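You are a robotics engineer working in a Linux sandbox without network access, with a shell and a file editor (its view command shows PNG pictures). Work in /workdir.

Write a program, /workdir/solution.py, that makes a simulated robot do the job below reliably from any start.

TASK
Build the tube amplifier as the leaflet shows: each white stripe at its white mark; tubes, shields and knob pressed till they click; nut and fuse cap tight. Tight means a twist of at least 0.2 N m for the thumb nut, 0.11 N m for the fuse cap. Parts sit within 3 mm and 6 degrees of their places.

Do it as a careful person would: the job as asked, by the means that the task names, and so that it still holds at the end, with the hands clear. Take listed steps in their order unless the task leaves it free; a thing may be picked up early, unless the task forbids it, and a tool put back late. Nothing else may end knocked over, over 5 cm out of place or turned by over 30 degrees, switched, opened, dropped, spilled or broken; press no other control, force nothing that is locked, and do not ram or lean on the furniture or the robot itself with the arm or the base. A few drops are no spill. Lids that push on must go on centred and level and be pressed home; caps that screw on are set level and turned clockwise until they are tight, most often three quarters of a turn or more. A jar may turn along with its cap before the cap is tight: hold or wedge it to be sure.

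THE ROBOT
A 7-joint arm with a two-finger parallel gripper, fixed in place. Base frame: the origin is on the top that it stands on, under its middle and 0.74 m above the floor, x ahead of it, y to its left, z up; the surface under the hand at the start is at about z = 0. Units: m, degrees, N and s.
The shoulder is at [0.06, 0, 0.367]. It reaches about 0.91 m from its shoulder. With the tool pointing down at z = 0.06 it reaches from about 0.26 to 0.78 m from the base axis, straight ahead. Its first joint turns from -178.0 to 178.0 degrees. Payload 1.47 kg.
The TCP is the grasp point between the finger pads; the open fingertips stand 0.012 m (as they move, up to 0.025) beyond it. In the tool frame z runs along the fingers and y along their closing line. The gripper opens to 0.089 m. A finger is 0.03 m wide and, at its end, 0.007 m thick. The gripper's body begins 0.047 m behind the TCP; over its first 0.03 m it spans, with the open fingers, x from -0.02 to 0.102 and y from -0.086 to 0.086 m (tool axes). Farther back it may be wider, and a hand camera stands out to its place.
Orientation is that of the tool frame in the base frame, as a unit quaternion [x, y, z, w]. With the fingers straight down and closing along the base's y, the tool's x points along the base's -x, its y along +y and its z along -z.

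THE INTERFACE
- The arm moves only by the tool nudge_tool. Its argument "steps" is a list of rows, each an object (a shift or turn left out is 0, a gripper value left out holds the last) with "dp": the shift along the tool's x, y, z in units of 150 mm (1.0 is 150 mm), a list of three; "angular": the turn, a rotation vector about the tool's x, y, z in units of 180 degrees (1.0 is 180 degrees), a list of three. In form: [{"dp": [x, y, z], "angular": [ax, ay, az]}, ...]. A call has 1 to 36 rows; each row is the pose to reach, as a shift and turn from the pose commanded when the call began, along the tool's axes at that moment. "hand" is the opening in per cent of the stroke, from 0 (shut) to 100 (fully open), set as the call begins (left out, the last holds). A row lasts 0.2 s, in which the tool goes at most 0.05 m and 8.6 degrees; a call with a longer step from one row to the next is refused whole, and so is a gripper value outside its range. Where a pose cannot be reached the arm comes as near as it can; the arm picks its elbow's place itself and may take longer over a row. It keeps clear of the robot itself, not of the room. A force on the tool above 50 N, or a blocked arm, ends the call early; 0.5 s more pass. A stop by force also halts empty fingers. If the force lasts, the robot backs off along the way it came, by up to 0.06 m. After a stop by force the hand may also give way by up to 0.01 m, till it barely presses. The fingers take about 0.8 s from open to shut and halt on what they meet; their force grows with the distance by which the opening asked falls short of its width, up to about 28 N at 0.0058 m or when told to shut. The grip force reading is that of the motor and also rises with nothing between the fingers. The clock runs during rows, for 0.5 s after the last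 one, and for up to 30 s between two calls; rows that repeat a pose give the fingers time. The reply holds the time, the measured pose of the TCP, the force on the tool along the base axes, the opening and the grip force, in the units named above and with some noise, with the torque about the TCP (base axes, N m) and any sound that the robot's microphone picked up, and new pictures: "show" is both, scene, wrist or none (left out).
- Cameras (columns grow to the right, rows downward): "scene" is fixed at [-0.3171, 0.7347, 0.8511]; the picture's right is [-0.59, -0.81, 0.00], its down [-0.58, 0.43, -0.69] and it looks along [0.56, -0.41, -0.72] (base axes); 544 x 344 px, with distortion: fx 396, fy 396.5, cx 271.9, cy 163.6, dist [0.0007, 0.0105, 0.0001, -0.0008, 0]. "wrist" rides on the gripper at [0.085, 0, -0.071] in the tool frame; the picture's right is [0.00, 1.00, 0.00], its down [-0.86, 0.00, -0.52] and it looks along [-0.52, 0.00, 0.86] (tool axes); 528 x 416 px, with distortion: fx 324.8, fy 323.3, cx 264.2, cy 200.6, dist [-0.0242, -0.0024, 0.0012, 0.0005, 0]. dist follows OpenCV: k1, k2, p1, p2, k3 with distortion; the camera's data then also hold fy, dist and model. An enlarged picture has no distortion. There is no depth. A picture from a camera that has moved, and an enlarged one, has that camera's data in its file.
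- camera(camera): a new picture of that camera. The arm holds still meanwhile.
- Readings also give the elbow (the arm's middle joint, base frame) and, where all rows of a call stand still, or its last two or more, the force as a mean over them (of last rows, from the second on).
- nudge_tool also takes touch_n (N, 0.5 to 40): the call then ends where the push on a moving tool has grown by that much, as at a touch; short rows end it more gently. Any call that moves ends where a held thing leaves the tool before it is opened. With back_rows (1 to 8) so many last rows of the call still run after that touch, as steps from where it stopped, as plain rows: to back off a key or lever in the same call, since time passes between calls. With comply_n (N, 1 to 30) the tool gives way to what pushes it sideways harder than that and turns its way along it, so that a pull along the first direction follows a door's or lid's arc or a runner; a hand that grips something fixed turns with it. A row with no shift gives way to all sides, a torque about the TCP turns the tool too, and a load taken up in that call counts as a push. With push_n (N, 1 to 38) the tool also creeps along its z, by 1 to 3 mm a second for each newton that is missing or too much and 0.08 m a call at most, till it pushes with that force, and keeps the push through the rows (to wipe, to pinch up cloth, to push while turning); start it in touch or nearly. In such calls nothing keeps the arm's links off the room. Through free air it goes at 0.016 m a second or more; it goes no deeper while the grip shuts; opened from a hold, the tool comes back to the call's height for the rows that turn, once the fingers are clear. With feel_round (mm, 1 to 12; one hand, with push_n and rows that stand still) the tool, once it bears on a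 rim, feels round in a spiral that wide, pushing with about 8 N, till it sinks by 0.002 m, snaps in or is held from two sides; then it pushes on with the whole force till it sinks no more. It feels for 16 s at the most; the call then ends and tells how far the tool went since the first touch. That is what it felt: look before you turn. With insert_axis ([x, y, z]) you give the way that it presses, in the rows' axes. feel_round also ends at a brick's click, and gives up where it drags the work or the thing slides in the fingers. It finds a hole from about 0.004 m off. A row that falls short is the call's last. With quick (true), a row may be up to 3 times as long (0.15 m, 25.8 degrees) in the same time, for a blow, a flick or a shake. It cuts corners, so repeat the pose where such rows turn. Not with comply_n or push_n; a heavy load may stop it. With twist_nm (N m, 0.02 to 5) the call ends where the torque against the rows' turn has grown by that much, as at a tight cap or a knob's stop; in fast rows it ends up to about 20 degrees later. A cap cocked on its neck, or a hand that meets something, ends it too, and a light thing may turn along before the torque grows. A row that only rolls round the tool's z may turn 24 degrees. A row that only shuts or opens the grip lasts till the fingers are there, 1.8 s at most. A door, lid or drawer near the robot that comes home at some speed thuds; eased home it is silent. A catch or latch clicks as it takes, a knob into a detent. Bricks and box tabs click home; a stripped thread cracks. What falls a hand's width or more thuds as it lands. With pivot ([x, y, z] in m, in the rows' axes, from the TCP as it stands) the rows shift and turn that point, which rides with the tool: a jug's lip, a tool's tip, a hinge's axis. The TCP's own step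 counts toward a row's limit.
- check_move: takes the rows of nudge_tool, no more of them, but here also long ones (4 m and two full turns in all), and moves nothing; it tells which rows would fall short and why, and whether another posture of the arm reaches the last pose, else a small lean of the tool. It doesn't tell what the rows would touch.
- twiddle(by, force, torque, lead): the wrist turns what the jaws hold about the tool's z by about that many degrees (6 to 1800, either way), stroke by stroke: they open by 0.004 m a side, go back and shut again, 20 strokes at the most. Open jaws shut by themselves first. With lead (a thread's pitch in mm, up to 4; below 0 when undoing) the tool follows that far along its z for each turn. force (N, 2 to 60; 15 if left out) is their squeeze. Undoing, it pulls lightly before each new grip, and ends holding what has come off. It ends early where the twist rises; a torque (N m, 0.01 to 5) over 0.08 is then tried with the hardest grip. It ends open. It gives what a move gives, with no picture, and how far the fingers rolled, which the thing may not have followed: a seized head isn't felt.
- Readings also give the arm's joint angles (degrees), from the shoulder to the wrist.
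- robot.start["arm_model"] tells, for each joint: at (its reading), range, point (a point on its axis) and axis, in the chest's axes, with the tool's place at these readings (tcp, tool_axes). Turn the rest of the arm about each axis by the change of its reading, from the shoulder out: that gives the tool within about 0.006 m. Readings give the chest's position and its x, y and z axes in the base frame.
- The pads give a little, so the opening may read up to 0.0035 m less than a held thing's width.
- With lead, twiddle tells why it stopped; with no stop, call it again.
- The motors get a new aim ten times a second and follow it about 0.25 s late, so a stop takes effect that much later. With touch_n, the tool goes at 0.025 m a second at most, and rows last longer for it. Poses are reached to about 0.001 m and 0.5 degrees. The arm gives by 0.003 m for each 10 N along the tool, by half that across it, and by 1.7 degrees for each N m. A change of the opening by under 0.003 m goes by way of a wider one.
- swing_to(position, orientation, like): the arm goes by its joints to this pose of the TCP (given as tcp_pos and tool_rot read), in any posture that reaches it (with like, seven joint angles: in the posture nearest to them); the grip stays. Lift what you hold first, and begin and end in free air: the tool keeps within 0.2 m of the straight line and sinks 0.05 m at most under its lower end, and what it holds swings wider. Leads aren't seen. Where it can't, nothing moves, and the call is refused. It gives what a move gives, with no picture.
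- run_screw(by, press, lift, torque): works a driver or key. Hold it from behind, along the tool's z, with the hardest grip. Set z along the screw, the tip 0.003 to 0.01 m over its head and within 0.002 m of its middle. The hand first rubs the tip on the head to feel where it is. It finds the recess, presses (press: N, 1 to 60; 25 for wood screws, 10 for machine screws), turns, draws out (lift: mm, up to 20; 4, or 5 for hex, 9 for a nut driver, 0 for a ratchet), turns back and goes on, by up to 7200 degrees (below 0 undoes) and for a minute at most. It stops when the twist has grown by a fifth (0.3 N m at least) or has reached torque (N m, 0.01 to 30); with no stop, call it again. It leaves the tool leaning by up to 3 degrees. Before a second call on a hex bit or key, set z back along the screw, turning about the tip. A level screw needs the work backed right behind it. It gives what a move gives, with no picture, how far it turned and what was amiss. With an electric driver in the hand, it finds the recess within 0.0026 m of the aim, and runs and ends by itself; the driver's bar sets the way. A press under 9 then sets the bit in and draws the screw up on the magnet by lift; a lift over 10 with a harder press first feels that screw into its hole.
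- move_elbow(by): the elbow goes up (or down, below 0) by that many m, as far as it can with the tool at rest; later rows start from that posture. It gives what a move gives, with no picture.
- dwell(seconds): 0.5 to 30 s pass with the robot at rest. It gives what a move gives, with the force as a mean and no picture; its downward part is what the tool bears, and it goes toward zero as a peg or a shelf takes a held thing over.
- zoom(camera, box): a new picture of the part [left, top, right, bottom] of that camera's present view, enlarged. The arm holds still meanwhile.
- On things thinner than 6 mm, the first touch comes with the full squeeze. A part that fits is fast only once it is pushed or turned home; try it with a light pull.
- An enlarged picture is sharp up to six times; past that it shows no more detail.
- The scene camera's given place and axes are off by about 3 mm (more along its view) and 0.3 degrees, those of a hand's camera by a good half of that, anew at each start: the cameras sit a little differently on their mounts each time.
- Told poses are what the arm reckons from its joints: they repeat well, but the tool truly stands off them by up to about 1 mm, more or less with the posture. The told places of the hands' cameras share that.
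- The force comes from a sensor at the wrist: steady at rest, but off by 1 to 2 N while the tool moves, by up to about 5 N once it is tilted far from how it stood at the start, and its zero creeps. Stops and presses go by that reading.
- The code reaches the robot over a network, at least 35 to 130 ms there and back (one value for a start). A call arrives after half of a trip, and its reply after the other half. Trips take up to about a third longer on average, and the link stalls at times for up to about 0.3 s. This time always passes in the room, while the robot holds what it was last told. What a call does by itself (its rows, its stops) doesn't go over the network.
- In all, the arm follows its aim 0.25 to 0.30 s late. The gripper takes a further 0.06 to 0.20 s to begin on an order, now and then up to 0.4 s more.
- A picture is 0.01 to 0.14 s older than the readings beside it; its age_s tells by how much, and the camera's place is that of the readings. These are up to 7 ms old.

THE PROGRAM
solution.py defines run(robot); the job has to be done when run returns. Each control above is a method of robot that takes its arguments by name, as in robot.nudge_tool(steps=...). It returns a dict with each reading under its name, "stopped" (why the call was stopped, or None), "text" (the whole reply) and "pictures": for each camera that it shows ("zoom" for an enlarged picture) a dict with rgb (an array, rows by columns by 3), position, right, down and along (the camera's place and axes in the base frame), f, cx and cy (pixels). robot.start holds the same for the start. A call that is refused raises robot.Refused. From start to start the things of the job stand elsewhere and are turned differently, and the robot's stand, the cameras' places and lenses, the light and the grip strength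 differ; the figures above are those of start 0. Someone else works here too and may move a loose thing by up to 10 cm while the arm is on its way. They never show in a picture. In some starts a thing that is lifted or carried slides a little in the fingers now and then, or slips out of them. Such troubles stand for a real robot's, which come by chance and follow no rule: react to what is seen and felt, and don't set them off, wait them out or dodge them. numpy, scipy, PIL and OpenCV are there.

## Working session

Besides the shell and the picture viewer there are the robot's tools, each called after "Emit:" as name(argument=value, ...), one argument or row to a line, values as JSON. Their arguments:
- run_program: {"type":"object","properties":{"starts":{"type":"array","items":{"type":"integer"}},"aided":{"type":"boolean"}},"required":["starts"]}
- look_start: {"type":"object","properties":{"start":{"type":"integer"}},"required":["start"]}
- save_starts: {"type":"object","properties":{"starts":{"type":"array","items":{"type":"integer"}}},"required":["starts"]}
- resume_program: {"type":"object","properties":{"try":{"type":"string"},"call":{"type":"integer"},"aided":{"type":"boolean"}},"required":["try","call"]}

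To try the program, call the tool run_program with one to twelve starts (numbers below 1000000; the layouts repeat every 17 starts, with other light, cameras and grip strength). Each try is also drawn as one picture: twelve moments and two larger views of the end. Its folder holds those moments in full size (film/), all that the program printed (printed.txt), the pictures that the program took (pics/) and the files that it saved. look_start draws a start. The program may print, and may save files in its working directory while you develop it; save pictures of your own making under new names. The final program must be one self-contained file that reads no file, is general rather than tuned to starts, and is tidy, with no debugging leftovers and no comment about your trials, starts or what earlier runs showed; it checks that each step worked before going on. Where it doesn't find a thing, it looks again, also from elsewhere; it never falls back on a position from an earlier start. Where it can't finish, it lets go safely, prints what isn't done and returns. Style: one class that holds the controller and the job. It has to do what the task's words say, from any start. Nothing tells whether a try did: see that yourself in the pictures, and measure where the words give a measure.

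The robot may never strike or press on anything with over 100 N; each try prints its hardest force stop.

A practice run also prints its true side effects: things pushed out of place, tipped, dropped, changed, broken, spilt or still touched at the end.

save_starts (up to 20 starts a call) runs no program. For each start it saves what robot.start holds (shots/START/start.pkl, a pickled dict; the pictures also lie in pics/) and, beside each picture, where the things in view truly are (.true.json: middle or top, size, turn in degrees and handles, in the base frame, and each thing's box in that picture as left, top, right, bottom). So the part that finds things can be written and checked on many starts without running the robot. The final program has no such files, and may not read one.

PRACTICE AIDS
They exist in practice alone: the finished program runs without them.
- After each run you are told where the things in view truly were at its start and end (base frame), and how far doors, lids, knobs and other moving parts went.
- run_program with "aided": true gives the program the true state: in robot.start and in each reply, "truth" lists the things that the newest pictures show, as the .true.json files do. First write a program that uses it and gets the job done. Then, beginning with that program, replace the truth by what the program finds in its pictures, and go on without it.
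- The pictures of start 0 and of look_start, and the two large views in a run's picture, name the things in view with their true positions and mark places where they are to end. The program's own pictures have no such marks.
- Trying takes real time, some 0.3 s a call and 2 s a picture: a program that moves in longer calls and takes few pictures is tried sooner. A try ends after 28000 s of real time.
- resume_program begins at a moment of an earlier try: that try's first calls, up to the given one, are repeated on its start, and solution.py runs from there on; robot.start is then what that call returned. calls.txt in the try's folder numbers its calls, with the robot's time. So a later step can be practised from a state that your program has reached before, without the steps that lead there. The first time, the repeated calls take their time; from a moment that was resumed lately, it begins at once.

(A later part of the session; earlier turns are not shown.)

```bash
cd /workdir; cat src/c_builder.py
```

```text
# ---------------------------------------------------------------- the controller and the job

class AmplifierBuilder:
    """Holds what is known of the table, drives the arm and works through the leaflet."""

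    def __init__(self, robot):
        self.robot = robot
        self.chassis = self.table = self.leaflet = None
        self.loose, self.fitted, self.out_of_reach = [], [], []
        self.held = self.grip = None
        self.clicked = False
        self.correction = np.eye(4)
        self.read(robot.start)

    # ------------------------------------------------------------ the arm

    def read(self, reply):
        self.reply = reply
        self.tool = shift(*reply['tcp_pos'])
        self.tool[:3, :3] = Rotation.from_quat(reply['tool_rot']).as_matrix()
        self.clicked |= any(text.startswith('heard') and 'snap' in text
                            for text in reply['text'].splitlines())
        if self.held and reply['opening'] < .3 * PARTS[self.held.kind].width:
            self.held = None
            raise RuntimeError('it slipped out of the fingers')

    @staticmethod
    def rows(origin, frames):
        return [{'dp': (step[:3, 3] / .15).tolist(),
                 'angular': (rotation_vector(step) / np.pi).tolist()}
                for step in inverse(origin) @ frames]

    @staticmethod
    def pace(path, stride, angle):
        """Frames along the path that lie at most a stride and an angle apart."""
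        steps = inverse(path[:-1]) @ path[1:]
        effort = np.maximum(length(steps[:, :3, 3]) / stride,
                            np.degrees(length(rotation_vector(steps))) / angle) + 1e-9
        total = np.r_[0, np.cumsum(effort)]
        places = np.interp(np.linspace(0, total[-1], int(total[-1]) + 2)[1:], total,
                           np.arange(len(path)))
        index = np.minimum(places.astype(int), len(steps) - 1)
        share = (places - index)[:, None]
        return (path[index] @ shift(*(share * steps[index, :3, 3]).T)
                @ spin(share * rotation_vector(steps[index])))

    def follow(self, path, stride=.04, angle=8, **options):
        """Move along a path that begins at the tool. Returns why it stopped, or None."""
        frames, origin = self.pace(np.asarray(path), stride, angle), path[0]
        for batch in np.array_split(frames, (len(frames) + 35) // 36):
            self.read(self.robot.nudge_tool(steps=self.rows(origin, batch), **options))
            origin = batch[-1]
            if self.reply['stopped']:
                return self.reply['stopped']
        return None

    def move(self, goal, stride=.03, **options):
        return self.follow([self.tool, goal], stride, **options)

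    def fingers(self, opening):
        if opening > 0:
            self.held = None
        self.read(self.robot.nudge_tool(steps=[{}], hand=percent(opening)))

    def ask(self, frames):
        """What the arm says about going through these frames from where it is."""
        try:
            return self.robot.check_move(steps=self.rows(self.tool, frames))['text']
        except self.robot.Refused:
            return ''

    def can_follow(self, path):
        frames = self.pace(np.array([self.tool, *path]), .02, 8)
        chosen = np.linspace(0, len(frames) - 1, min(len(frames), 36)).round().astype(int)
        return 'would fall short' not in self.ask(frames[chosen])

    def has_posture(self, tool):
        answer = self.ask(tool[None])
        return 'would fall short' not in answer or 'another posture of the arm reaches' in answer

    def require_reach(self, tool):
        if not self.can_follow([tool]):
            self.out_of_reach.append(tool)
            raise RuntimeError('the arm does not reach there')

    def swing(self, tool, joints):
        """Go by the joints, which also brings the elbow back up. Returns False if refused."""
        try:
            self.read(self.robot.swing_to(
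                position=tool[:3, 3].tolist(), like=joints.tolist(),
                orientation=Rotation.from_matrix(tool[:3, :3]).as_quat().tolist()))
        except self.robot.Refused:
            return False
        if self.reply['stopped']:
            raise RuntimeError('the arm met something')
        return True

    def route(self, start, goal, spheres):
        """The safest short way: up, a swing of the joints, and down. None where there is none."""
        solids = self.surroundings(self.held, margin=.035)
        for _ in range(5):
            ends = risk(np.array([start, goal]), spheres, solids, 12).max()
            if np.isfinite(ends):
                break
            spheres = spheres - [0, 0, 0, .005]
        ends = min(ends, 40)
        best = Record(cost=np.inf)
        for rise, pull, level in itertools.product((0, .04, .08, .13, .2), (0, .5, 1), (1, 0)):
            effort = 5 * rise + .6 * pull + .1 * (1 - level)
            if effort >= best.cost:
                continue
            tops = []
            for end in (start, goal):
                outward = (end[:3, 3] - SHOULDER) * [1, 1, 0]
                lift = rise + level * (max(start[2, 3], goal[2, 3]) - end[2, 3])
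                tops.append(moved(end, lift * UP + pull * (.38 * unit(outward) - outward)))
            joints = np.linspace(*map(joints_for, tops), 41)
            across = np.array([tops[0], *forward(joints[1:-1]), tops[1]])
            path = np.vstack([line(start, tops[0], 10), across, line(tops[1], goal, 10)])
            away = length(path[:, :3, 3] - start[:3, 3]) > .02
            away |= length(path[:, :3, 0] - start[:3, 0]) > .2
            wide = np.abs(joints[0] - joints[-1]).max() > 30
            cost = (effort + 2 * (wide and joints[:, 3].max() > 164)
                    + max(risk(path, spheres, solids, 12)[away].max(initial=0) - ends, 0))
            if cost < best.cost:
                best = Record(cost=cost, across=across, joints=joints, wide=wide)
        return best if np.isfinite(best.cost) else None

    def travel(self, goal, opening=None):
        """Go to a frame in free air, with the fingers set to `opening` on the way."""
        spheres = self.spheres() if opening is None else np.vstack([self.spheres(),
                                                                    hand_spheres(opening)])
        way = self.route(self.tool, goal, spheres)
        if way is None:
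            raise RuntimeError('the way is not free')
        options = {} if opening is None else {'hand': percent(opening)}
        rest = list(way.across)
        if way.wide or abs(self.reply['joint angles'][2]) > 30:
            if options or apart(self.tool, rest[0]) > .005:
                self.move(rest[0], .04, **options)
                options = {}
            chord = line(rest[0], rest[-1], 41)
            for stage in (20, 40) if length((way.across - chord)[:, :3, 3]).max() > .15 else (40,):
                if self.swing(way.across[stage], way.joints[stage]):
                    rest = list(way.across[stage + 1:])
        if rest or apart(self.tool, goal) > .005:
            self.follow([self.tool, *rest, goal], **options)
        if apart(self.tool, goal) > .015:
            self.out_of_reach.append(goal)
            raise RuntimeError('the arm did not get there')

    # ------------------------------------------------------------ the surroundings

    def surroundings(self, *without, margin=0.):
        """Everything that the arm has to keep clear of, by at least `margin` if it can."""
        solids = STAND + [solid_of(thing) for thing in self.loose + self.fitted
                          if not any(thing is other for other in without)]
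        solids += [prism(self.table, *TABLE, -.1, 0, margin=.002),
                   prism(self.table @ shift(x=TABLE[0] / 2 + .51), 1, 3, -1, 2, margin=.025),
                   prism(self.table @ shift(y=TABLE[1] / 2 + .51), 3, 1, -1, 2, margin=.025)]
        solids += chassis_solids(self.chassis)
        if self.leaflet is not None:
            card = self.leaflet @ shift(y=-.094) @ turn('x', -28)
            solids += [prism(card @ shift(y=.01), .42, .02, 0, .3, margin=.02),
                       prism(self.leaflet, .42, .19, 0, .004, margin=.004)]
        return [Record(**{**vars(solid), 'margin': max(solid.margin, margin)}) for solid in solids]

    def spheres(self):
        """The hand as it is now, with what it holds."""
        if self.held:
            return laden_spheres(PARTS[self.held.kind], self.grip)
        return hand_spheres(self.reply['opening'])

    # ------------------------------------------------------------ looking

    def picture(self, camera='wrist', point=None, size=None):
        """A whole picture, or one enlarged to show `size` round a point."""
        if point is None:
            reply = self.robot.camera(camera=camera)
        else:
            lens = Record(**{**vars(self.lens), 'into': inverse(self.tool @ CAMERA)})
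            pixel, depth = project(lens, [point])
            half = lens.size / 2 * np.clip(size / depth * lens.focal[0] / lens.size[1], 1 / 6, .99)
            centre = np.clip(pixel[0], half + .1, lens.size - half - .1)
            reply = self.robot.zoom(camera=camera, box=[*map(float, centre - half),
                                                        *map(float, centre + half)])
        view = make_view(reply['pictures'][camera if point is None else 'zoom'])
        if camera == 'wrist':
            view.frame = view.told @ self.correction
            view.into = inverse(view.frame)
        return view

    def look_at(self, point, reach, slants=(22, 32), side=None, spread=40, without=None):
        """Bring the hand camera to a free place from which it sees the point.

        The camera stands `reach` away, toward the heading `side` where one is given.
        """
        yaw, slant, lean = map(np.ravel, np.meshgrid(np.arange(0, 360, 15.), slants,
                                                     (-25, -12, 0, 12, 25, 40)))
        outward = turn('z', heading(point - SHOULDER))
        tools = outward @ turn('y', -lean) @ inverse(outward) @ turn('z', yaw) @ turn('x', 180)
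        eyes = point + reach * (turn('z', yaw) @ turn('y', slant))[:, :3, 2]
        tools = moved(tools, eyes - (tools @ CAMERA)[:, :3, 3])
        seen = apply(inverse(tools @ CAMERA), [point])[:, 0]
        off_axis = np.degrees(np.arccos(unit(seen)[:, 2]))
        cost = risk(tools, hand_spheres(LOOKING), self.surroundings(margin=.03))
        cost += (off_axis / 20) ** 2 + (lean / 40) ** 2
        cost += np.degrees(length(rotation_vector(inverse(self.tool) @ tools))) / 120
        cost[(off_axis > 26) | (seen[:, 1] > .3 * seen[:, 2])] = np.inf
        if side is not None:
            cost += 3 * (wrap(yaw - side) / spread) ** 2
        covers, attempts = self.surroundings(without), 0
        for index in np.argsort(cost)[:min(np.isfinite(cost).sum(), 60)]:
            if blocked(point[None], eyes[index], covers)[0] or self.is_banned(tools[index]):
                continue
            try:
                self.travel(tools[index], LOOKING)
                return True
            except RuntimeError:
                attempts += 1
                if attempts == 4:
                    break
        return False

    # ------------------------------------------------------------ planning grasps

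    def is_banned(self, tool):
        return any(length(moved(tool, (other - tool)[2, 3] * UP)[:3] - other[:3]).max() < .25
                   and length((tool - other)[:2, 3]) < .02 for other in self.out_of_reach)

    def taking_costs(self, part, solids):
        spec = PARTS[part.kind]
        yaws, grasps, costs = grasp_options(spec, part.frame)
        return yaws, grasps, station_risk(part.frame @ grasps, spec, solids, HOVER, costs)

    def plans(self, part, targets, mounting):
        """Ways to take the part to one of the target frames, the best first."""
        spec, solids = PARTS[part.kind], self.surroundings(part)
        yaws, grasps, taking = self.taking_costs(part, solids)
        upright = is_upright(targets[0])
        if upright:
            taking[grasps[..., 2, 2] > .02] = np.inf
        styles = [style for style in np.argsort(taking.min(0))[:14]
                  if np.isfinite(taking[:, style].min())]
        grasps, taking = grasps[:, styles], taking[:, styles]
        if upright and not mounting:
            grasps = turn('z', yaws - yaws[taking.argmin(0)][:, None]).swapaxes(0, 1) @ grasps[
                taking.argmin(0), np.arange(len(styles))]
            taking = np.where(taking == taking.min(0), taking, np.inf)
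        repeat = (spec.repeat if mounting else 0) if upright else 360
        rise = spec.mouth - spec.home + .06 if mounting else HOVER
        needed = np.where(np.isfinite(taking) | (repeat < 360), 0., np.inf)
        placing = np.array([station_risk(target @ grasps, spec, solids, rise, needed)
                            for target in targets])
        if mounting and hasattr(spec, 'tight'):
            placing += stroke_cost(placing[0])
        fits = (yaws[:, None] - yaws) % (repeat or 10) == 0
        costs = np.where(fits[..., None], taking[:, None] + placing[:, None], np.inf)
        while costs.size and np.isfinite(costs.min()):
            which, first, second, style = np.unravel_index(costs.argmin(), costs.shape)
            yield Record(grasp=grasps[first, style], rise=rise, cost=costs.min(),
                         turn=turn('z', yaws[second] - yaws[first]), target=targets[which])
            alike = [np.abs(wrap(yaws - yaws[index])) < 25 for index in (first, second)]
            costs[which, alike[0][:, None] & alike[1], style] = np.inf

    def choose(self, part, targets, mounting=False, limit=np.inf):
        """The best plan that the arm can follow from where it is, or None."""
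        spec = PARTS[part.kind]
        for plan in itertools.islice(self.plans(part, targets, mounting), 25):
            if plan.cost > limit:
                break
            take, place = part.frame @ plan.grasp, plan.target @ plan.turn @ plan.grasp
            over = moved(take, HOVER * way_out(take)), moved(place, plan.rise * UP)
            if (not self.is_banned(take) and not self.is_banned(place)
                    and self.route(self.tool, over[0], hand_spheres(spec.width + PLAY))
                    and self.route(*over, laden_spheres(spec, inverse(plan.grasp)))
                    and self.has_posture(take) and self.has_posture(place)):
                return plan
        return None

    def free_spots(self, part, count):
        """Roomy places on the table, within easy reach."""
        ticks = np.arange(-.4, .41, .04)
        spots = apply(self.table, [[x, .8 * y, 0] for x in ticks for y in ticks])
        room = np.min([distance(spots + height * UP, solid) for solid in self.surroundings(part)
                       if solid.margin > .002 for height in (.003, .08)], 0)
        radius = length((spots - SHOULDER)[:, :2])
        worth = np.minimum(room, .13) - np.maximum(np.abs(radius - .42) - .1, 0) / 2
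        chosen = []
        while len(chosen) < count and (worth.max() > .05 or not chosen):
            chosen.append(spots[worth.argmax()])
            worth[length(spots - chosen[-1]) < .09] = -1
        return chosen

    # ------------------------------------------------------------ taking and putting down

    def take(self, part, plan):
        """Pick the part up. Returns False, with an empty hand, where it has moved meanwhile."""
        spec, before = PARTS[part.kind], part.frame
        take = part.frame @ plan.grasp
        self.travel(moved(take, HOVER * way_out(take)), spec.width + PLAY)
        self.check_place(part)
        if apart(part.frame, before) > .005:
            return False
        take = part.frame @ plan.grasp
        overlap = spec.height - spec.tips if is_upright(part.frame) else spec.width
        self.grasp(take, spec.width, overlap)
        self.held, self.grip = part, inverse(self.tool) @ part.frame
        self.grip[1, 3] -= apply(self.grip, [inverse(self.grip)[:3, 3] * UP])[0, 1]
        low = moved(self.tool, .02 * way_out(take))
        sideways = np.array([0, .015, .03])[:, None, None] * turn('z', np.arange(0, 360, 45))[:, :3, 0]
        sideways = sideways.reshape(-1, 3)
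        lifts = moved(low, sideways[:, None] + np.linspace(0, HOVER - .02, 6)[:, None] * way_out(take))
        costs = risk(lifts, self.spheres(), self.surroundings(part), 12).clip(max=50).sum(1)
        lift = lifts[np.argmin(costs + 1000 * length(sideways))]
        self.follow([self.tool, low, lift[0]], .008)
        self.move(lift[-1])
        return True

    def grasp(self, tool, width, overlap):
        """Come down round a thing and shut the fingers on it."""
        self.require_reach(tool)
        self.move(moved(tool, (overlap + .01) * way_out(tool)))
        if self.move(tool, .005, touch_n=5) and apart(self.tool, tool) > .003:
            raise RuntimeError('the fingers met something')
        self.fingers(0)
        if not max(width - .0055, .002) < self.reply['opening'] < width + .003:
            self.let_go(width + PLAY)
            raise RuntimeError('the fingers did not close on it')

    def let_go(self, opening):
        """Open the fingers and draw them up and away."""
        self.fingers(opening)
        self.move(moved(self.tool, .07 * way_out(self.tool)), .02)

    def put_down(self, target):
        part = self.held
        self.travel(moved(target, HOVER * UP) @ inverse(self.grip))
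        self.check_grip()
        rest = target @ inverse(self.grip)
        self.require_reach(rest)
        self.move(moved(rest, .016 * UP))
        self.move(moved(rest, .005 * UP))
        self.move(moved(self.tool, -.012 * UP), .0015, touch_n=2.5)
        part.frame = self.tool @ self.grip
        part.frame[2, 3] = target[2, 3]
        self.let_go(PARTS[part.kind].width + PLAY)

    def set_aside(self, part):
        """Stand the part on a free spot, or else lay it there in a handier way."""
        spots = self.free_spots(part, 5)
        stood = [shift(*spot) for spot in spots]
        lying = moved(part.frame, middle(part) * [-1, -1, 0])
        laid = [shift(*spot) @ turn('z', heading(spot - SHOULDER) - heading(lying[:3, 2]) + angle)
                @ lying for spot in spots[:2] for angle in (-110, -70, 70, 110)]
        plan = self.choose(part, stood, limit=np.inf if is_upright(part.frame) else 10)
        if plan is None and not is_upright(part.frame):
            plan = self.choose(part, laid, limit=14)
        if plan is None:
            return False
        if self.take(part, plan):
            self.put_down(plan.target @ plan.turn)
        return True

    def make_room(self, part):
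        """Set aside the neighbour that is most in the way. Returns whether there was one."""
        def cost_without(thing):
            return self.taking_costs(part, self.surroundings(part, thing))[2].min()

        near = [thing for thing in self.loose if thing is not part and thing.kind in PARTS
                and length(middle(thing) - middle(part)) < .13]
        worst = min(near, key=cost_without, default=None)
        if worst is None or not cost_without(worst) + 3 < cost_without(None):
            return False
        self.inspect(worst)
        return self.set_aside(worst)

    # ------------------------------------------------------------ mounting

    def height_over(self, target):
        """How far the held part's foot is above the target."""
        return (self.tool @ self.grip)[2, 3] - target[2, 3]

    def insert(self, part, target):
        """Lower the held part into its mount, feeling for the opening where it catches."""
        spec = PARTS[part.kind]
        mouth, home = spec.mouth - spec.home, target @ inverse(self.grip)
        self.require_reach(home)
        self.move(moved(home, (mouth + .016) * UP))
        self.move(moved(home, (mouth + .007) * UP))
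        self.clicked = False
        self.follow([self.tool, moved(home, (mouth + .002) * UP), moved(home, -.002 * UP)],
                    .002 if mouth < .03 else .004, touch_n=4)
        for push in (8, 12, 16, None):
            height = self.height_over(target)
            print('height', part.kind, round(height * 1000, 1), self.clicked)
            if height < mouth + .002 if hasattr(spec, 'tight') else height < .003 and (
                    self.clicked or not hasattr(spec, 'clicks')):
                return
            if push:
                self.read(self.robot.nudge_tool(steps=[{}] * 3, push_n=push, feel_round=3,
                                                insert_axis=(-UP @ self.tool[:3, :3]).tolist()))
        raise RuntimeError('it does not go in')

    def free_turn(self, part, axis, depth, sense):
        """How far the hand can go round the axis from where it is, down to `depth` lower."""
        yaws = sense * np.arange(0, 361, 5.)
        tools = axis @ turn('z', yaws) @ inverse(axis) @ self.tool
        costs = risk(np.array([tools, moved(tools, -depth * UP)]),
                     hand_spheres(PARTS[part.kind].width + .008), self.surroundings(part)).max(0)
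        last = np.argmax(np.r_[costs[1:] > max(5, costs[0] + 1), True])
        while last > 2 and not self.can_follow(moved(tools[:last + 1], -depth * UP)):
            last -= 2
        return yaws[last]

    def screw(self, part, target):
        """Turn the held nut or cap clockwise, stroke by stroke, until it is tight."""
        spec = PARTS[part.kind]
        axis, depth = shift(*(self.tool @ self.grip)[:2, 3]), max(self.height_over(target), .001)
        hand = inverse(axis) @ self.tool
        ahead, behind = (self.free_turn(part, axis, depth, sense) for sense in (-1, 1))

        def sunk(turned):
            return np.minimum(turned / 360 * spec.pitch, depth)

        def angle():
            return heading((self.tool @ inverse(hand))[:3, 0])

        def load():
            force, lever = np.array(self.reply['contact_force']), (self.tool - axis)[:3, 3]
            return np.r_[force, self.reply['moment'][2] + np.cross(lever, force)[2]]

        start, turned, share = 0., 0., np.linspace(0, 1, 60)
        while turned < 1.5 * 360 * depth / spec.pitch + 720:
            angles = start + share * (ahead - start)
            lower = sunk(turned + start - angles) + .0008 * np.minimum(10 * share, 1)
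            stopped = self.follow(axis @ shift(z=-lower) @ turn('z', angles) @ hand,
                                  angle=15 if depth - sunk(turned) > 2 * spec.pitch else 10,
                                  quick=True, twist_nm=1.2 * spec.tight)
            end = ahead if not stopped else start - (start - angle() + 5) % 360 + 5
            turned += start - end
            holding = load()
            self.fingers(spec.width + .008)
            *force, twist = holding - load()
            print('stroke', round(start), round(end), 'turned', round(turned), 'left', round(1000 * (depth - sunk(turned)), 1), np.round(force, 1), 'twist', round(twist, 3))
            if twist > 1.15 * spec.tight:
                return
            axis = moved(axis, np.clip([force[0], force[1], 0], -10, 10) * .00007)
            start = behind
            back = axis @ shift(z=-sunk(turned)) @ turn('z', end + share * (start - end)) @ hand
            self.follow([self.tool, *back[1:]], angle=20, quick=True)
            self.fingers(0)
            if abs(self.reply['opening'] - spec.width) > .004:
                raise RuntimeError('it has come off its thread')
        raise RuntimeError('it does not get tight')

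    def fit(self, kind, mount):
        spec = PARTS[kind]
        part = self.locate(kind)
        for _ in range(7):
            if is_upright(part.frame):
                plan = self.choose(part, [mount_frame(self.chassis, spec, mount)], True, 16)
                if plan is None and not self.make_room(part) and not self.set_aside(part):
                    raise RuntimeError('there is no way to take it')
                if plan is not None and self.take(part, plan):
                    break
            elif not self.set_aside(part) and not self.make_room(part):
                raise RuntimeError('there is no way to take it')
            self.inspect(part)
        else:
            raise RuntimeError('there is no way to bring it there')
        self.travel(moved(plan.target @ plan.turn, plan.rise * UP) @ inverse(self.grip))
        self.check_grip()
        self.check_chassis(mount)
        target = mount_frame(self.chassis, spec, mount) @ plan.turn
        self.insert(part, target)
        if hasattr(spec, 'tight'):
            self.screw(part, target)
        self.let_go(spec.width + PLAY)
        part.frame = target
        self.loose = [thing for thing in self.loose if thing is not part]
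        self.fitted.append(part)
        self.check_seat(part)

    def draw_chassis_out(self):
        """Where the stand leaves the hand no room, draw the chassis a little away from it."""
        def swung(angle):
            return self.chassis @ shift(-.125) @ turn('z', angle) @ shift(.125)

        def in_the_way(angle):
            before, after = (chassis_solids(frame)[0] for frame in (self.chassis, swung(angle)))
            gaps = [[distance(middle(thing)[None], body)[0] for body in (before, after)]
                    for thing in self.loose]
            return [thing for thing, (first, last) in zip(self.loose, gaps)
                    if last < min(first - .003, .045 if thing.kind != 'holder' else .07)]

        angles = np.arange(0, 12, 2.2)
        costs = [mounting_cost(swung(angle)) + .5 * angle + 5 * (angle > 0)
                 + 3 * len(in_the_way(angle)) for angle in angles]
        print('slide costs', np.round(costs, 1))
        angle = angles[np.argmin(costs)]
        if angle == 0:
            return
        for thing in in_the_way(angle):
            if thing.kind in PARTS:
                self.inspect(thing)
                self.set_aside(thing)
        frames = np.array([swung(share * angle) for share in (0, .5, 1)]) @ shift(.0837, .036)
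        frames = frames @ turn('z', 90)
        _, grasps, costs = grasp_options(TRANSFORMER, frames[0])
        costs[1::2] = np.inf
        solids = [solid for solid in self.surroundings() if not hasattr(solid, 'transformer')]
        costs = sum(station_risk(frame @ grasps, TRANSFORMER, solids, HOVER, costs)
                    for frame in frames)
        print('drag cost', costs.min())
        if not np.isfinite(costs.min()):
            return
        tools = frames @ grasps[np.unravel_index(costs.argmin(), costs.shape)]
        self.travel(moved(tools[0], HOVER * UP), TRANSFORMER.width + PLAY)
        self.grasp(tools[0], TRANSFORMER.width, .04)
        self.follow([tools[0], *moved(tools, .003 * UP)], .003)
        self.move(moved(self.tool, (tools[-1] - self.tool)[2, 3] * UP))
        self.let_go(TRANSFORMER.width + PLAY)
        self.chassis = swung(angle)

    def build(self):
        self.survey()
        try:
            self.draw_chassis_out()
        except RuntimeError as trouble:
            print(f'slide: {trouble}')
        self.calibrate()
        for kind, spec in PARTS.items():
            for mount in spec.mounts:
                for _ in range(3):
                    try:
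                        self.fit(kind, mount)
                        break
                    except RuntimeError as trouble:
                        print(f'{kind}: {trouble}')
                        self.recover()

    def recover(self):
        self.move(moved(self.tool, max(.25 - self.tool[2, 3], .02) * UP), .02)
        if self.held:
            part = self.held
            spots = self.free_spots(part, 5)
            targets = np.array([shift(*spot) @ turn('z', yaw) for spot in spots
                                for yaw in range(0, 360, 30)])
            costs = station_risk(targets @ inverse(self.grip), PARTS[part.kind],
                                 self.surroundings(part), HOVER)
            self.put_down(targets[costs.argmin()])


def run(robot):
    AmplifierBuilder(robot).build()
```

```bash
cd /workdir; cat src/y_aided.py src/z_log.py; cat dev/mock.py dev/mall.sh dev/mont.py dev/truth.py dev/cam.py
```

```text
KIND={'transformer cover':'cover','thumb nut':'thumb nut','fuse block':'block','fuse':'fuse','fuse cap':'fuse cap','amplifier knob':'knob','tall vacuum tube':'tall tube','short vacuum tube':'short tube','tube shield':'shield','tube holder':'holder'}
def true_frame(t):
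    k=KIND.get(t['name']); c=np.array(t['centre'])
    if k in PARTS and t['tilt']>45:
        return shift(*c)@turn('z',t['yaw']-90)@turn('y',t['tilt'])@shift(z=-PARTS[k].height/2)
    mark=getattr(PARTS.get(k),'mark',0)
    return shift(c[0],c[1],max(t['foot_top_z'][0],0))@turn('z',t['yaw']+mark)
class Dev(AmplifierBuilder):
    def absorb(s):
        for t in s.robot.truth:
            if t['name']=='amplifier chassis': s.chassis=shift(*t['centre'][:2])@turn('z',t['yaw']); continue
            if t['name']=='leaflet': s.leaflet=true_frame(t); continue
            k=KIND[t['name']]; c=np.array(t['centre'])
            if s.held and s.held.kind==k and length(c-s.tool[:3,3])<.06: continue
            if any(f.kind==k and length(middle(f)-c)<.03 for f in s.fitted): continue
            same=[p for p in s.loose if p.kind==k and p is not s.held]
            near=min(same,key=lambda p:length(middle(p)-c),default=None)
            count=len(PARTS[k].mounts) if k in PARTS else 1
            have=len([p for p in s.loose+s.fitted if p.kind==k])
            if near is not None and (length(middle(near)-c)<.03 or have>=count):
                if length(middle(near)-c)>.01: print('MOVED',k,middle(near),c)
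                near.frame=true_frame(t)
            elif have<count: s.loose.append(Record(kind=k,frame=true_frame(t)))
    def picture(s,*a,**k):
        v=super().picture(*a,**k); s.absorb(); return v
    def survey(s):
        s.lens=make_view(s.robot.start['pictures']['wrist'])
        s.absorb(); views=[make_view(s.robot.start['pictures']['scene'])]
        s.table=find_table(views,s.chassis)
        s.move(moved(s.tool,(.42-s.tool[2,3])*UP))
        home=turn('z',heading(s.chassis[:3,3]-SHOULDER)); home=moved(home@shift(.32,0,.42)@turn('x',180),SHOULDER*[1,1,0])
        if not s.swing(home,joints_for(home)): print('NO HOME')
        for x,y in ((0,.03),(-.29,.14),(-.29,-.14),(.28,.14),(.28,-.1)):
            if s.look_at(apply(s.table,[[x,y,.06]])[0],.4,(10,22)): views.append(s.picture())
            else: print('NO VIEW',x,y)
            if y==-.14:
                views.append(s.picture('scene')); s.table=find_table(views,s.chassis)
        s.table=find_table(views,s.chassis)
        print([(p.kind,p.frame[:3,3]) for p in s.loose])
    def calibrate(s):
        c=apply(s.chassis,[[-.05,.003,.063]])[0]
        for side in (-110,0,110):
            if s.look_at(c,.21,(25,),side=heading(c-SHOULDER)+side): s.picture('wrist',c,.16); s.picture()
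    def locate(s,kind):
        c=[p for p in s.loose if p.kind==kind]
        if not c: raise RuntimeError('not found')
        part=max(c,key=lambda p:p.frame[2,2]); print('=====',kind,part.frame[:3,3],'upright' if part.frame[2,2]>.7 else 'lying')
        s.inspect(part); return part
    def inspect(s,part):
        s.subject=part.kind; side=None
        for i in range(3 if 'tube' in part.kind and part.frame[2,2]>.7 else 1):
            if s.look_at(middle(part),.19,side=side,without=part): s.picture('wrist',middle(part),PARTS[part.kind].height*.7+.05)
            else: print('NO LOOK')
            side=heading(s.tool[:3,0])+120
    def check_place(s,part):
        s.picture('wrist',middle(part),PARTS[part.kind].height*.7+.05)
    def check_grip(s):
        s.picture('wrist',apply(s.tool@s.grip,[[0,0,PARTS[s.held.kind].height/2]])[0],PARTS[s.held.kind].height*.8+.04)
        print('grip',[t for t in s.robot.truth if KIND.get(t['name'])==s.held.kind and length(t['centre']-s.tool[:3,3])<.06],apply(s.tool@s.grip,[[0,0,PARTS[s.held.kind].height/2]])[0])
    def check_chassis(s,mount):
        s.picture()
    def check_seat(s,part):
        s.picture()
        print('seat',[(t['centre'],t['yaw'],t['tilt']) for t in s.robot.truth if KIND.get(t['name'])==part.kind and length(t['centre']-middle(part))<.04],middle(part),heading(s.chassis[:3,0]))
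    def recover(s):
        super().recover()
        c=[p for p in s.loose if p.kind==s.subject]
        s.picture('scene')
        if s.look_at(s.chassis[:3,3],.4,(10,22)): s.picture()
    def choose(s,part,targets,mounting=False,limit=np.inf):
        p=super().choose(part,targets,mounting,limit)
        print('plan', '' if mounting else 'stand' if is_upright(targets[0]) else 'lay', '' if mounting else part.kind, '%.1f/%.0f'%(p.cost,np.degrees(np.arccos(np.clip(-p.grasp[2,2],-1,1)))) if p else None); return p


# ===== development harness =====
import pickle, time
class Logged:
    def __init__(s, robot):
        s.r = robot; s.Refused = robot.Refused; s.start = robot.start; s.n = 0; s.truth = robot.start.get('truth', []); s.pics = []; s.owner = None
    def __getattr__(s, name):
        def call(**k):
            import inspect
            who = '/'.join([f.function for f in inspect.stack(0)[1:7] if f.function not in ('follow', 'call', 'build', 'run', 'picture', '<module>', '_run_code', 'run_path', '_run_module_code', 'move')][:3][::-1])
            s.n += 1
            try: r = getattr(s.r, name)(**k)
            except s.Refused as e:
                print(s.n, who, name, 'REFUSED', str(e)[:200]); raise
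            extra = [l[:170] for l in r['text'].split('\n') if l and not l.startswith(('time_s', 'tcp_pos', 'tool_rot', 'contact_force', 'moment', 'opening', 'finger_force', 'joint', 'elbow', 'chest', 'stops so', 'truth', 'mean f', 'pic'))]
            if name in ('camera', 'zoom'):
                s.truth = r.get('truth', []); o = s.owner
                p = list(r['pictures'].values())[0]
                s.pics.append(dict(n=s.n, who=who, pic={a: b for a, b in p.items() if a != 'rgb'}, camera=k['camera'], truth=s.truth, tool=o.tool.copy(), opening=o.reply['opening'], held=o.held and o.held.kind, grip=o.grip, q=o.reply['joint angles'],
                                   subject=getattr(o, 'subject', None), state=pickle.dumps(dict(chassis=o.chassis, table=o.table, leaflet=o.leaflet, loose=o.loose, fitted=o.fitted, correction=o.correction))))
                print(s.n, who, name)
            elif name == 'check_move':
                print(s.n, who, 'check', extra)
            else:
                print(s.n, who, len(k.get('steps', [])), {a: (round(b, 2) if isinstance(b, float) else b) for a, b in k.items() if a not in ('steps', 'insert_axis')} or '', 't%.0f' % r['time_s'], 'p', *np.round(np.array(r['tcp_pos']) * 1000, 1), 'F', *r['contact_force'], 'Mz', r['moment'][2], 'o%.1f' % (1000 * r['opening']), 'q', *np.round(r['joint angles']).astype(int), extra or '')
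            return r
        return call
    def save(s):
        pickle.dump(s.pics, open('pics.pkl', 'wb'))
def run(robot):
    np.set_printoptions(precision=4, suppress=True, linewidth=200)
    log = Logged(robot)
    b = globals().get('Dev', AmplifierBuilder)(log); log.owner = b
    import contextlib
    try:
        with open('log.txt', 'w') as f, contextlib.redirect_stdout(f): b.build()
    finally:
        print(*[l[:150] for l in open('log.txt') if l[0].isalpha() and not l.startswith(('plan', 'grip', 'see'))][:12], sep='', end='')
        log.save(); print('cpu', time.process_time(), 'calls', log.n, 'pics', len(log.pics), 'robot time', b.reply['time_s'])
import sys,io,contextlib,time,copy; sys.path.insert(0,'/workdir'); sys.path.insert(0,'/workdir/dev')
import solution as S
from solution import *
from cam import start
from truth import truth
import pickle,os
class Mock:
    class Refused(Exception): pass
    def __init__(s,k):
        s.start=start(k); s.truth=truth(k)
        if os.path.exists('/workdir/dev/full.pkl'): s.truth=pickle.load(open('/workdir/dev/full.pkl','rb')).get(k,s.truth)
        s.T=shift(*s.start['tcp_pos']); s.T[:3,:3]=Rotation.from_quat(s.start['tool_rot']).as_matrix(); s.o=.089; s.t=0; s.b=None; s.turns=0
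    def rep(s,stopped=None,text=''):
        return dict(tcp_pos=s.T[:3,3].tolist(),tool_rot=Rotation.from_matrix(s.T[:3,:3]).as_quat().tolist(),opening=s.o,stopped=stopped,text=text,time_s=s.t,pictures={**s.start['pictures'],'zoom':s.start['pictures']['wrist']},contact_force=[0,0,0],moment=[0,0,.5 if stopped else 0],**{'joint angles':[0]*7})
    def nudge_tool(s,steps,hand=None,**k):
        assert 0<len(steps)<=36
        if hand is not None:
            s.o=hand*.00089
            if hand==0: s.o=PARTS[s.b.subject].width if hasattr(s.b,'subject') else .063
        T0=s.T; prev=np.eye(4)
        for r in steps:
            D=shift(*(np.array(r.get('dp',[0,0,0]))*.15))@spin(np.array(r.get('angular',[0,0,0]))*np.pi)
            e=inverse(prev)@D; assert length(e[:3,3])<.05; prev=D; s.T=T0@D; s.t+=.2
        s.t+=.6
        if 'push_n' in k: return s.rep(text='heard: snap')
        if 'twist_nm' in k:
            s.turns+=len(steps)*16
            if s.turns>500: s.turns=0; return s.rep('twist')
        return s.rep()
    def swing_to(s,position,orientation,like):
        s.T=shift(*position); s.T[:3,:3]=Rotation.from_quat(orientation).as_matrix(); s.t+=3
        e=apart(forward(np.array([like]))[0],s.T)
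        if e>.005 or abs(like[6])>175 or abs(like[4])>175 or abs(like[2])>40: print('IK',round(e,3),np.round(like))
        return s.rep()
    def check_move(s,steps): return s.rep(text='ok')
    def camera(s,**k): return s.rep()
    zoom=camera
class M(Dev):
    def absorb(s):
        if s.chassis is None: super().absorb()
    def check_grip(s): pass
    def survey(s):
        S.find_table=lambda v,c: pickle.load(open('/workdir/dev/tables.pkl','rb'))[s.k]
        super().survey()
        for b in [p for p in s.loose if p.kind=='block']:
            if not any(p.kind=='fuse' for p in s.loose): s.loose.append(Record(kind='fuse',frame=b.frame))
    def check_seat(s,p): pass
    def locate(s,kind):
        s.subject=kind
        if not any(p.kind==kind for p in s.loose): s.loose.append(Record(kind=kind,frame=shift(*s.free_spots(None,1)[0])))
        return super().locate(kind)
if __name__=='__main__':
  for k in map(int,sys.argv[1:]):
    r=Mock(k); b=M(r); b.k=k; r.b=b; t=time.time(); f=io.StringIO()
    with contextlib.redirect_stdout(f): b.build()
    L=[l for l in f.getvalue().split('\n')[1:] if not l.startswith(('[','height','stroke'))]
    txt=' '.join((l.split('[')[0] if l[:3]=='===' else l).replace('===== ','| ').replace('plan cost ','').replace(' tilt ','/') for l in L)
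    import re
    st=[l.split() for l in f.getvalue().split('\n') if l.startswith('stroke')]
    txt=txt.replace('thumb ','').replace(' tube','').replace('fuse cap','cap'); txt=re.sub(r'drag cost (\d+\.\d)\d*',r'drag \1',txt); txt=txt[:520]+' strokes '+' '.join(sorted({'%d'%(int(a[1])-int(a[2])) for a in st if a[1]!='0'}))
    print(k,'%.0fs cpu, %.0f robot'%(time.time()-t,r.t),txt,flush=True)
cd /workdir; export OMP_NUM_THREADS=1 OPENBLAS_NUM_THREADS=1; timeout 500 python3 dev/mock.py 0 1 2 3 4 5 6 7 8 > /tmp/m1 2>&1 & timeout 500 python3 dev/mock.py 9 10 11 12 13 14 15 16 > /tmp/m2 2>&1; wait; cat /tmp/m1 /tmp/m2 | sed 's/  */ /g; s/plan //g'
import cv2,glob,sys,numpy as np,os
GAM=float(os.environ.get("G",1))
def mont(fs,out='/workdir/pics/a.png',cols=3,scale=1.0,labels=None):
    ims=[cv2.imread(f) if isinstance(f,str) else np.ascontiguousarray(f) for f in fs]
    H=max(i.shape[0] for i in ims);W=max(i.shape[1] for i in ims)
    o=[]
    for k,(f,i) in enumerate(zip(fs,ims)):
        i=cv2.copyMakeBorder(i,0,H-i.shape[0],0,W-i.shape[1],0)
        if GAM!=1: i=(255*(i/255.)**GAM).astype(np.uint8)
        if scale!=1: i=cv2.resize(i,None,fx=scale,fy=scale,interpolation=cv2.INTER_AREA)
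        t=labels[k] if labels else (os.path.basename(f)[:-4] if isinstance(f,str) else '')
        cv2.putText(i,str(t),(3,14),0,0.45,(0,255,255),1); o.append(i)
    while len(o)%cols:o.append(o[0]*0)
    cv2.imwrite(out,np.vstack([np.hstack(o[i:i+cols]) for i in range(0,len(o),cols)]))
if __name__=='__main__':
    run=glob.glob('/workdir/runs/%s*'%sys.argv[1])[0]
    ids=[]
    for t in sys.argv[2].split(','):
        if '-' in t: a,b=t.split('-'); ids+=range(int(a),int(b)+1)
        else: ids.append(int(t))
    fs=[f for i in ids for f in sorted(glob.glob(run+'/pics/%03d_*.png'%i))]
    mont(fs,cols=int(sys.argv[3]) if len(sys.argv)>3 else 3,scale=float(sys.argv[4]) if len(sys.argv)>4 else 1)
import json, numpy as np
def truth(s):
    o={}
    for f in ('scene','wrist'):
        for t in json.load(open(f'/workdir/shots/{s}/pics/000_{f}.true.json'))['things']:
            o[(t['name'],tuple(t['centre']))]=t
    return list(o.values())
import numpy as np, json, cv2, glob, pickle
def load(f):
    d=json.load(open(f[:-4]+'.json')); d={k:(np.array(v) if isinstance(v,list) else v) for k,v in d.items()}
    d['rgb']=cv2.imread(f)[...,::-1].copy(); return d
def pic(run,i):
    return load(sorted(glob.glob('/workdir/runs/%03d_*/pics/%03d_*.png'%(run,i)))[-1])
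def proj(c,P):
    d=np.asarray(P,float)-c['position']; z=d@c['along']; x=d@c['right']/z; y=d@c['down']/z
    if 'dist' in c:
        k1,k2,p1,p2,k3=c['dist']; r2=x*x+y*y; g=1+k1*r2+k2*r2*r2
        x,y=x*g+2*p1*x*y+p2*(r2+2*x*x), y*g+p1*(r2+2*y*y)+2*p2*x*y
    return np.stack([c['cx']+c['f']*x,c['cy']+c.get('fy',c['f'])*y],-1)
def ray(c,uv):
    uv=np.asarray(uv,float).reshape(-1,1,2)
    K=np.array([[c['f'],0,c['cx']],[0,c.get('fy',c['f']),c['cy']],[0,0,1]])
    n=cv2.undistortPoints(uv,K,np.array(c.get('dist',np.zeros(5)),float)).reshape(-1,2)
    return n[:,:1]*c['right']+n[:,1:]*c['down']+c['along']
def back(c,uv,z):
    d=ray(c,uv); return c['position']+d*((z-c['position'][2])/d[:,2:])
def ortho(c,z,x0,x1,y0,y1,res):
    X,Y=np.meshgrid(np.arange(x0,x1,res),np.arange(y1,y0,-res))
    u=proj(c,np.stack([X,Y,X*0+z],-1)).astype(np.float32)
    return cv2.remap(c['rgb'],u[...,0],u[...,1],cv2.INTER_LINEAR)
def start(s): return pickle.load(open(f'/workdir/shots/{s}/start.pkl','rb'))
def tri(obs):
    A=np.zeros((3,3));b=np.zeros(3)
    for c,u in obs:
        d=ray(c,u)[0]; d/=np.linalg.norm(d); M=np.eye(3)-np.outer(d,d); A+=M; b+=M@c['position']
    return np.linalg.solve(A,b)
```

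View /workdir/start0/pics/000_scene.png

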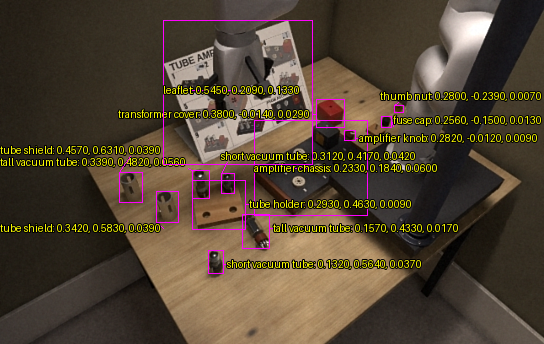

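```bash
cd /workdir/runs; ls; for s in 37 38 39; do echo == $s; grep -n -m1 "height thumb" 016_start$s/log.txt; done; n=$(grep -n -m1 "height thumb" 016_start38/log.txt | cut -d: -f1); sed -n "$((n-8)),$((n+32))p" 016_start38/log.txt | cut -c1-230; head -5 016_start38/calls.txt | cut -c1-200
```

```text
002_start0
003_start5
004_start12
005_start3
005_start4
006_start10
007_start3
008_start3
009_start10
010_start12
011_start1
011_start13
011_start15
011_start8
013_start12
013_start29
013_start46
013_start63
014_start21
014_start31
014_start32
015_start32
016_start32
016_start37
016_start38
016_start39
016_start43
016_start47
== 37
102:height thumb nut 11.2 False
== 38
100:height thumb nut 10.4 False
== 39
93:height thumb nut 9.0 False
80 fit/travel/swing 0 {'position': [0.28366131721985716, -0.0017362203917024779, 0.20999878450916953], 'like': [2.2471788901131617, -25.938668272719013, 0.22179209779318398, 160.5464276617561, -3.512052002545772, 61.20110161979122
81 fit/check_grip zoom
grip [{'name': 'thumb nut', 'centre': [0.281, -0.003, 0.186], 'size': [0.027, 0.027, 0.014], 'yaw': -116.0, 'tilt': 0, 'foot_top_z': [0.179, 0.193]}] [ 0.2804 -0.0033  0.1857]
82 fit/check_chassis camera
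83 require_reach/can_follow/ask check ['every row is in reach']
84 fit/insert 2  t111 p 283.4 -1.6 166.5 F -0.1 -0.1 -0.2 Mz -0.02 o27.5 q 2 -18 0 164 -4 50 -8 
85 fit/insert 1  t112 p 284.0 -1.3 157.1 F -0.3 0.0 -0.5 Mz -0.01 o27.5 q 2 -16 0 164 -4 48 -8 
86 fit/insert 11 {'touch_n': 4} t114 p 283.6 -1.4 149.4 F -0.4 0.3 0.4 Mz -0.02 o27.5 q 2 -15 0 164 -4 46 -8 ["stopped in row 6: the force on the tool changed by as much as was asked; the commanded pose now lies on the row's line,
height thumb nut 10.4 False
87 free_turn/can_follow/ask check ['every row is in reach']
88 free_turn/can_follow/ask check ['every row is in reach']
89 fit/screw 7 {'quick': True, 'twist_nm': 0.24} t117 p 281.3 -5.4 149.0 F 0.1 0.0 0.2 Mz -0.02 o27.5 q -9 -22 -2 172 21 39 48 
90 fit/screw/fingers 1 {'hand': 39.33} t118 p 281.3 -5.5 147.7 F -0.2 -0.3 0.3 Mz -0.02 o34.7 q -9 -22 -2 172 21 39 48 
stroke 0 -90 turned 90 left 10.0 [ 0.3  0.3 -0.1] twist 0.001
91 fit/screw 8 {'quick': True} t121 p 281.4 1.9 149.4 F 0.2 -0.2 0.3 Mz -0.02 o34.7 q 10 -23 1 173 -23 39 -48 
92 fit/screw/fingers 1 {'hand': 0.0} t122 p 281.7 1.9 149.4 F 1.5 -0.6 0.6 Mz 0.01 o28.0 q 10 -23 1 173 -23 39 -48 
93 fit/screw 11 {'quick': True, 'twist_nm': 0.24} t125 p 281.9 -2.7 148.8 F 1.5 8.4 3.9 Mz -0.02 o28.0 q -9 -22 -2 172 22 39 48 
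94 fit/screw/fingers 1 {'hand': 39.33} t126 p 281.8 -2.7 148.7 F -0.2 -0.5 0.3 Mz -0.02 o34.7 q -9 -22 -3 172 22 39 48 
stroke 65 -90 turned 245 left 9.4 [1.7 8.9 3.6] twist 0.013
95 fit/screw 8 {'quick': True} t128 p 280.8 -0.2 147.4 F -0.3 -0.4 0.0 Mz -0.01 o34.7 q 9 -23 1 173 -24 38 -48 
96 fit/screw/fingers 1 {'hand': 0.0} t130 p 281.0 -0.3 147.4 F 1.1 -0.4 0.6 Mz -0.03 o28.0 q 9 -23 1 173 -24 38 -48 
97 fit/screw 11 {'quick': True, 'twist_nm': 0.24} t132 p 282.1 -4.3 146.8 F 5.8 10.7 0.1 Mz -0.02 o27.2 q -9 -22 -3 172 22 38 47 
98 fit/screw/fingers 1 {'hand': 39.33} t134 p 282.1 -4.2 146.7 F -0.1 -0.3 0.0 Mz -0.02 o34.4 q -9 -22 -3 172 22 38 47 
stroke 65 -90 turned 400 left 8.7 [ 5.9 11.   0.1] twist 0.032
99 fit/screw 8 {'quick': True} t136 p 280.0 0.7 147.4 F 0.2 -0.2 0.7 Mz -0.03 o34.4 q 9 -23 2 173 -24 38 -48 
100 fit/screw/fingers 1 {'hand': 0.0} t137 p 281.4 0.8 147.6 F 2.0 -0.4 0.6 Mz 0.0 o27.2 q 9 -23 2 173 -24 38 -48 
101 fit/screw 11 {'quick': True, 'twist_nm': 0.24} t140 p 281.9 -2.7 146.5 F 6.3 14.8 2.5 Mz 0.0 o26.9 q -8 -22 -2 172 22 38 48 
102 fit/screw/fingers 1 {'hand': 39.33} t141 p 281.8 -2.6 146.3 F -0.1 -0.2 0.3 Mz -0.01 o34.4 q -8 -22 -2 172 22 38 48 
stroke 65 -90 turned 555 left 8.1 [ 6.4 15.   2.2] twist 0.035
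103 fit/screw 8 {'quick': True} t143 p 281.0 -0.2 146.6 F 0.0 -0.5 0.1 Mz -0.01 o34.4 q 9 -22 2 173 -24 38 -47 
104 fit/screw/fingers 1 {'hand': 0.0} t144 p 281.0 -0.4 146.5 F 0.0 -0.6 0.0 Mz -0.01 o27.2 q 9 -22 2 173 -24 38 -47 
105 fit/screw 11 {'quick': True, 'twist_nm': 0.24} t147 p 281.6 -2.6 145.5 F 5.1 13.9 0.5 Mz 0.0 o26.9 q -8 -22 -2 173 22 38 48 
106 fit/screw/fingers 1 {'hand': 39.33} t149 p 281.7 -2.6 145.5 F -0.3 -0.4 0.4 Mz -0.01 o34.4 q -8 -22 -2 173 22 38 48 
stroke 65 -90 turned 710 left 7.4 [ 5.4 14.3  0.1] twist 0.025
107 fit/screw 8 {'quick': True} t151 p 281.9 1.1 146.7 F -0.5 -0.3 0.2 Mz 0.0 o34.4 q 9 -22 2 173 -24 38 -48 
108 fit/screw/fingers 1 {'hand': 0.0} t152 p 281.1 0.3 146.4 F -1.3 -2.1 1.8 Mz -0.02 o27.5 q 9 -22 2 173 -24 38 -47 
109 fit/screw 11 {'quick': True, 'twist_nm': 0.24} t155 p 281.7 -2.8 144.9 F 2.3 12.9 1.3 Mz -0.01 o26.9 q -8 -21 -2 172 22 38 48 
110 fit/screw/fingers 1 {'hand': 39.33} t157 p 281.8 -2.9 144.8 F -0.3 -0.3 0.2 Mz -0.01 o34.4 q -8 -21 -2 172 22 38 47 
stroke 65 -90 turned 865 left 6.8 [ 2.6 13.2  1.1] twist 0.006
111 fit/screw 8 {'quick': True} t159 p 282.8 1.6 146.0 F -0.2 -0.3 0.3 Mz -0.01 o34.4 q 9 -22 2 172 -24 38 -47 
112 fit/screw/fingers 1 {'hand': 0.0} t160 p 281.6 1.4 145.6 F -3.0 -0.3 1.1 Mz -0.04 o27.2 q 9 -21 2 172 -24 38 -46 
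1 1.7 s nudge_tool
2 4.5 s swing_to
3 5.9 s nudge_tool
4 6.0 s camera
5 6.8 s nudge_tool
```

```bash
cd /workdir/runs; ls 016_start38 | head; grep -rhoa "stopped in row[^\"]*" 01[0-4]_*/printed.txt | sed 's/[0-9.]\+/N/g' | sort | uniq -c | sort -rn | head -8 | cut -c1-600; sed -n 78,92p 016_start38/calls.txt; grep -rha -i "twiddle" 0*/printed.txt | head -10 | cut -c1-400
```

```text
calls.txt
film
film.png
log.txt
pics
pics.pkl
printed.txt
solution.py
      5 stopped in row N: the force on the tool changed by as much as was asked; the commanded pose now lies on the ro']
      5 stopped in row N': 
      1 stopped in row N: the force on the tool changed by as much as was asked; the commanded pose now lies on the r']
      1 stopped in row N: it sank and bears again, or is held from two sides; the commanded pose is now the measured o']
78 107.0 s nudge_tool
79 108.2 s nudge_tool
80 110.1 s swing_to
81 110.2 s zoom
82 110.3 s camera
83 110.4 s check_move
84 111.4 s nudge_tool
85 112.2 s nudge_tool
86 114.0 s nudge_tool
87 114.1 s check_move
88 114.2 s check_move
89 117.0 s nudge_tool
90 118.5 s nudge_tool
91 120.7 s nudge_tool
92 121.9 s nudge_tool
twiddle    t94 p[ 0.3258 -0.1295  0.1453] F[0.0, 0.1, 0.5] M[-0.03, -0.02, -0.01] o0.0412 ff0 {'fingers rolled': 720.0, 'strokes': 6}
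twiddle    t146 p[ 0.3253 -0.1295  0.1432] F[-0.2, 0.0, 0.8] M[0.0, -0.05, -0.01] o0.0412 ff0 {'fingers rolled': 720.0, 'strokes': 6}
twiddle    t198 p[ 0.3259 -0.1299  0.1418] F[-0.2, 0.1, 0.7] M[-0.01, -0.06, 0.01] o0.0412 ff0 {'fingers rolled': 720.0, 'strokes': 6}
twiddle    t293 p[ 0.2802 -0.0538  0.1008] F[0.1, 0.3, 1.1] M[-0.05, -0.01, -0.01] o0.0384 ff0 {'fingers rolled': 720.0, 'strokes': 6}
twiddle    t330 p[ 0.2795 -0.0533  0.0982] F[-0.1, 0.5, 1.0] M[-0.08, -0.02, -0.02] o0.0388 ff0 {'fingers rolled': 358.0, 'strokes': 5}
```

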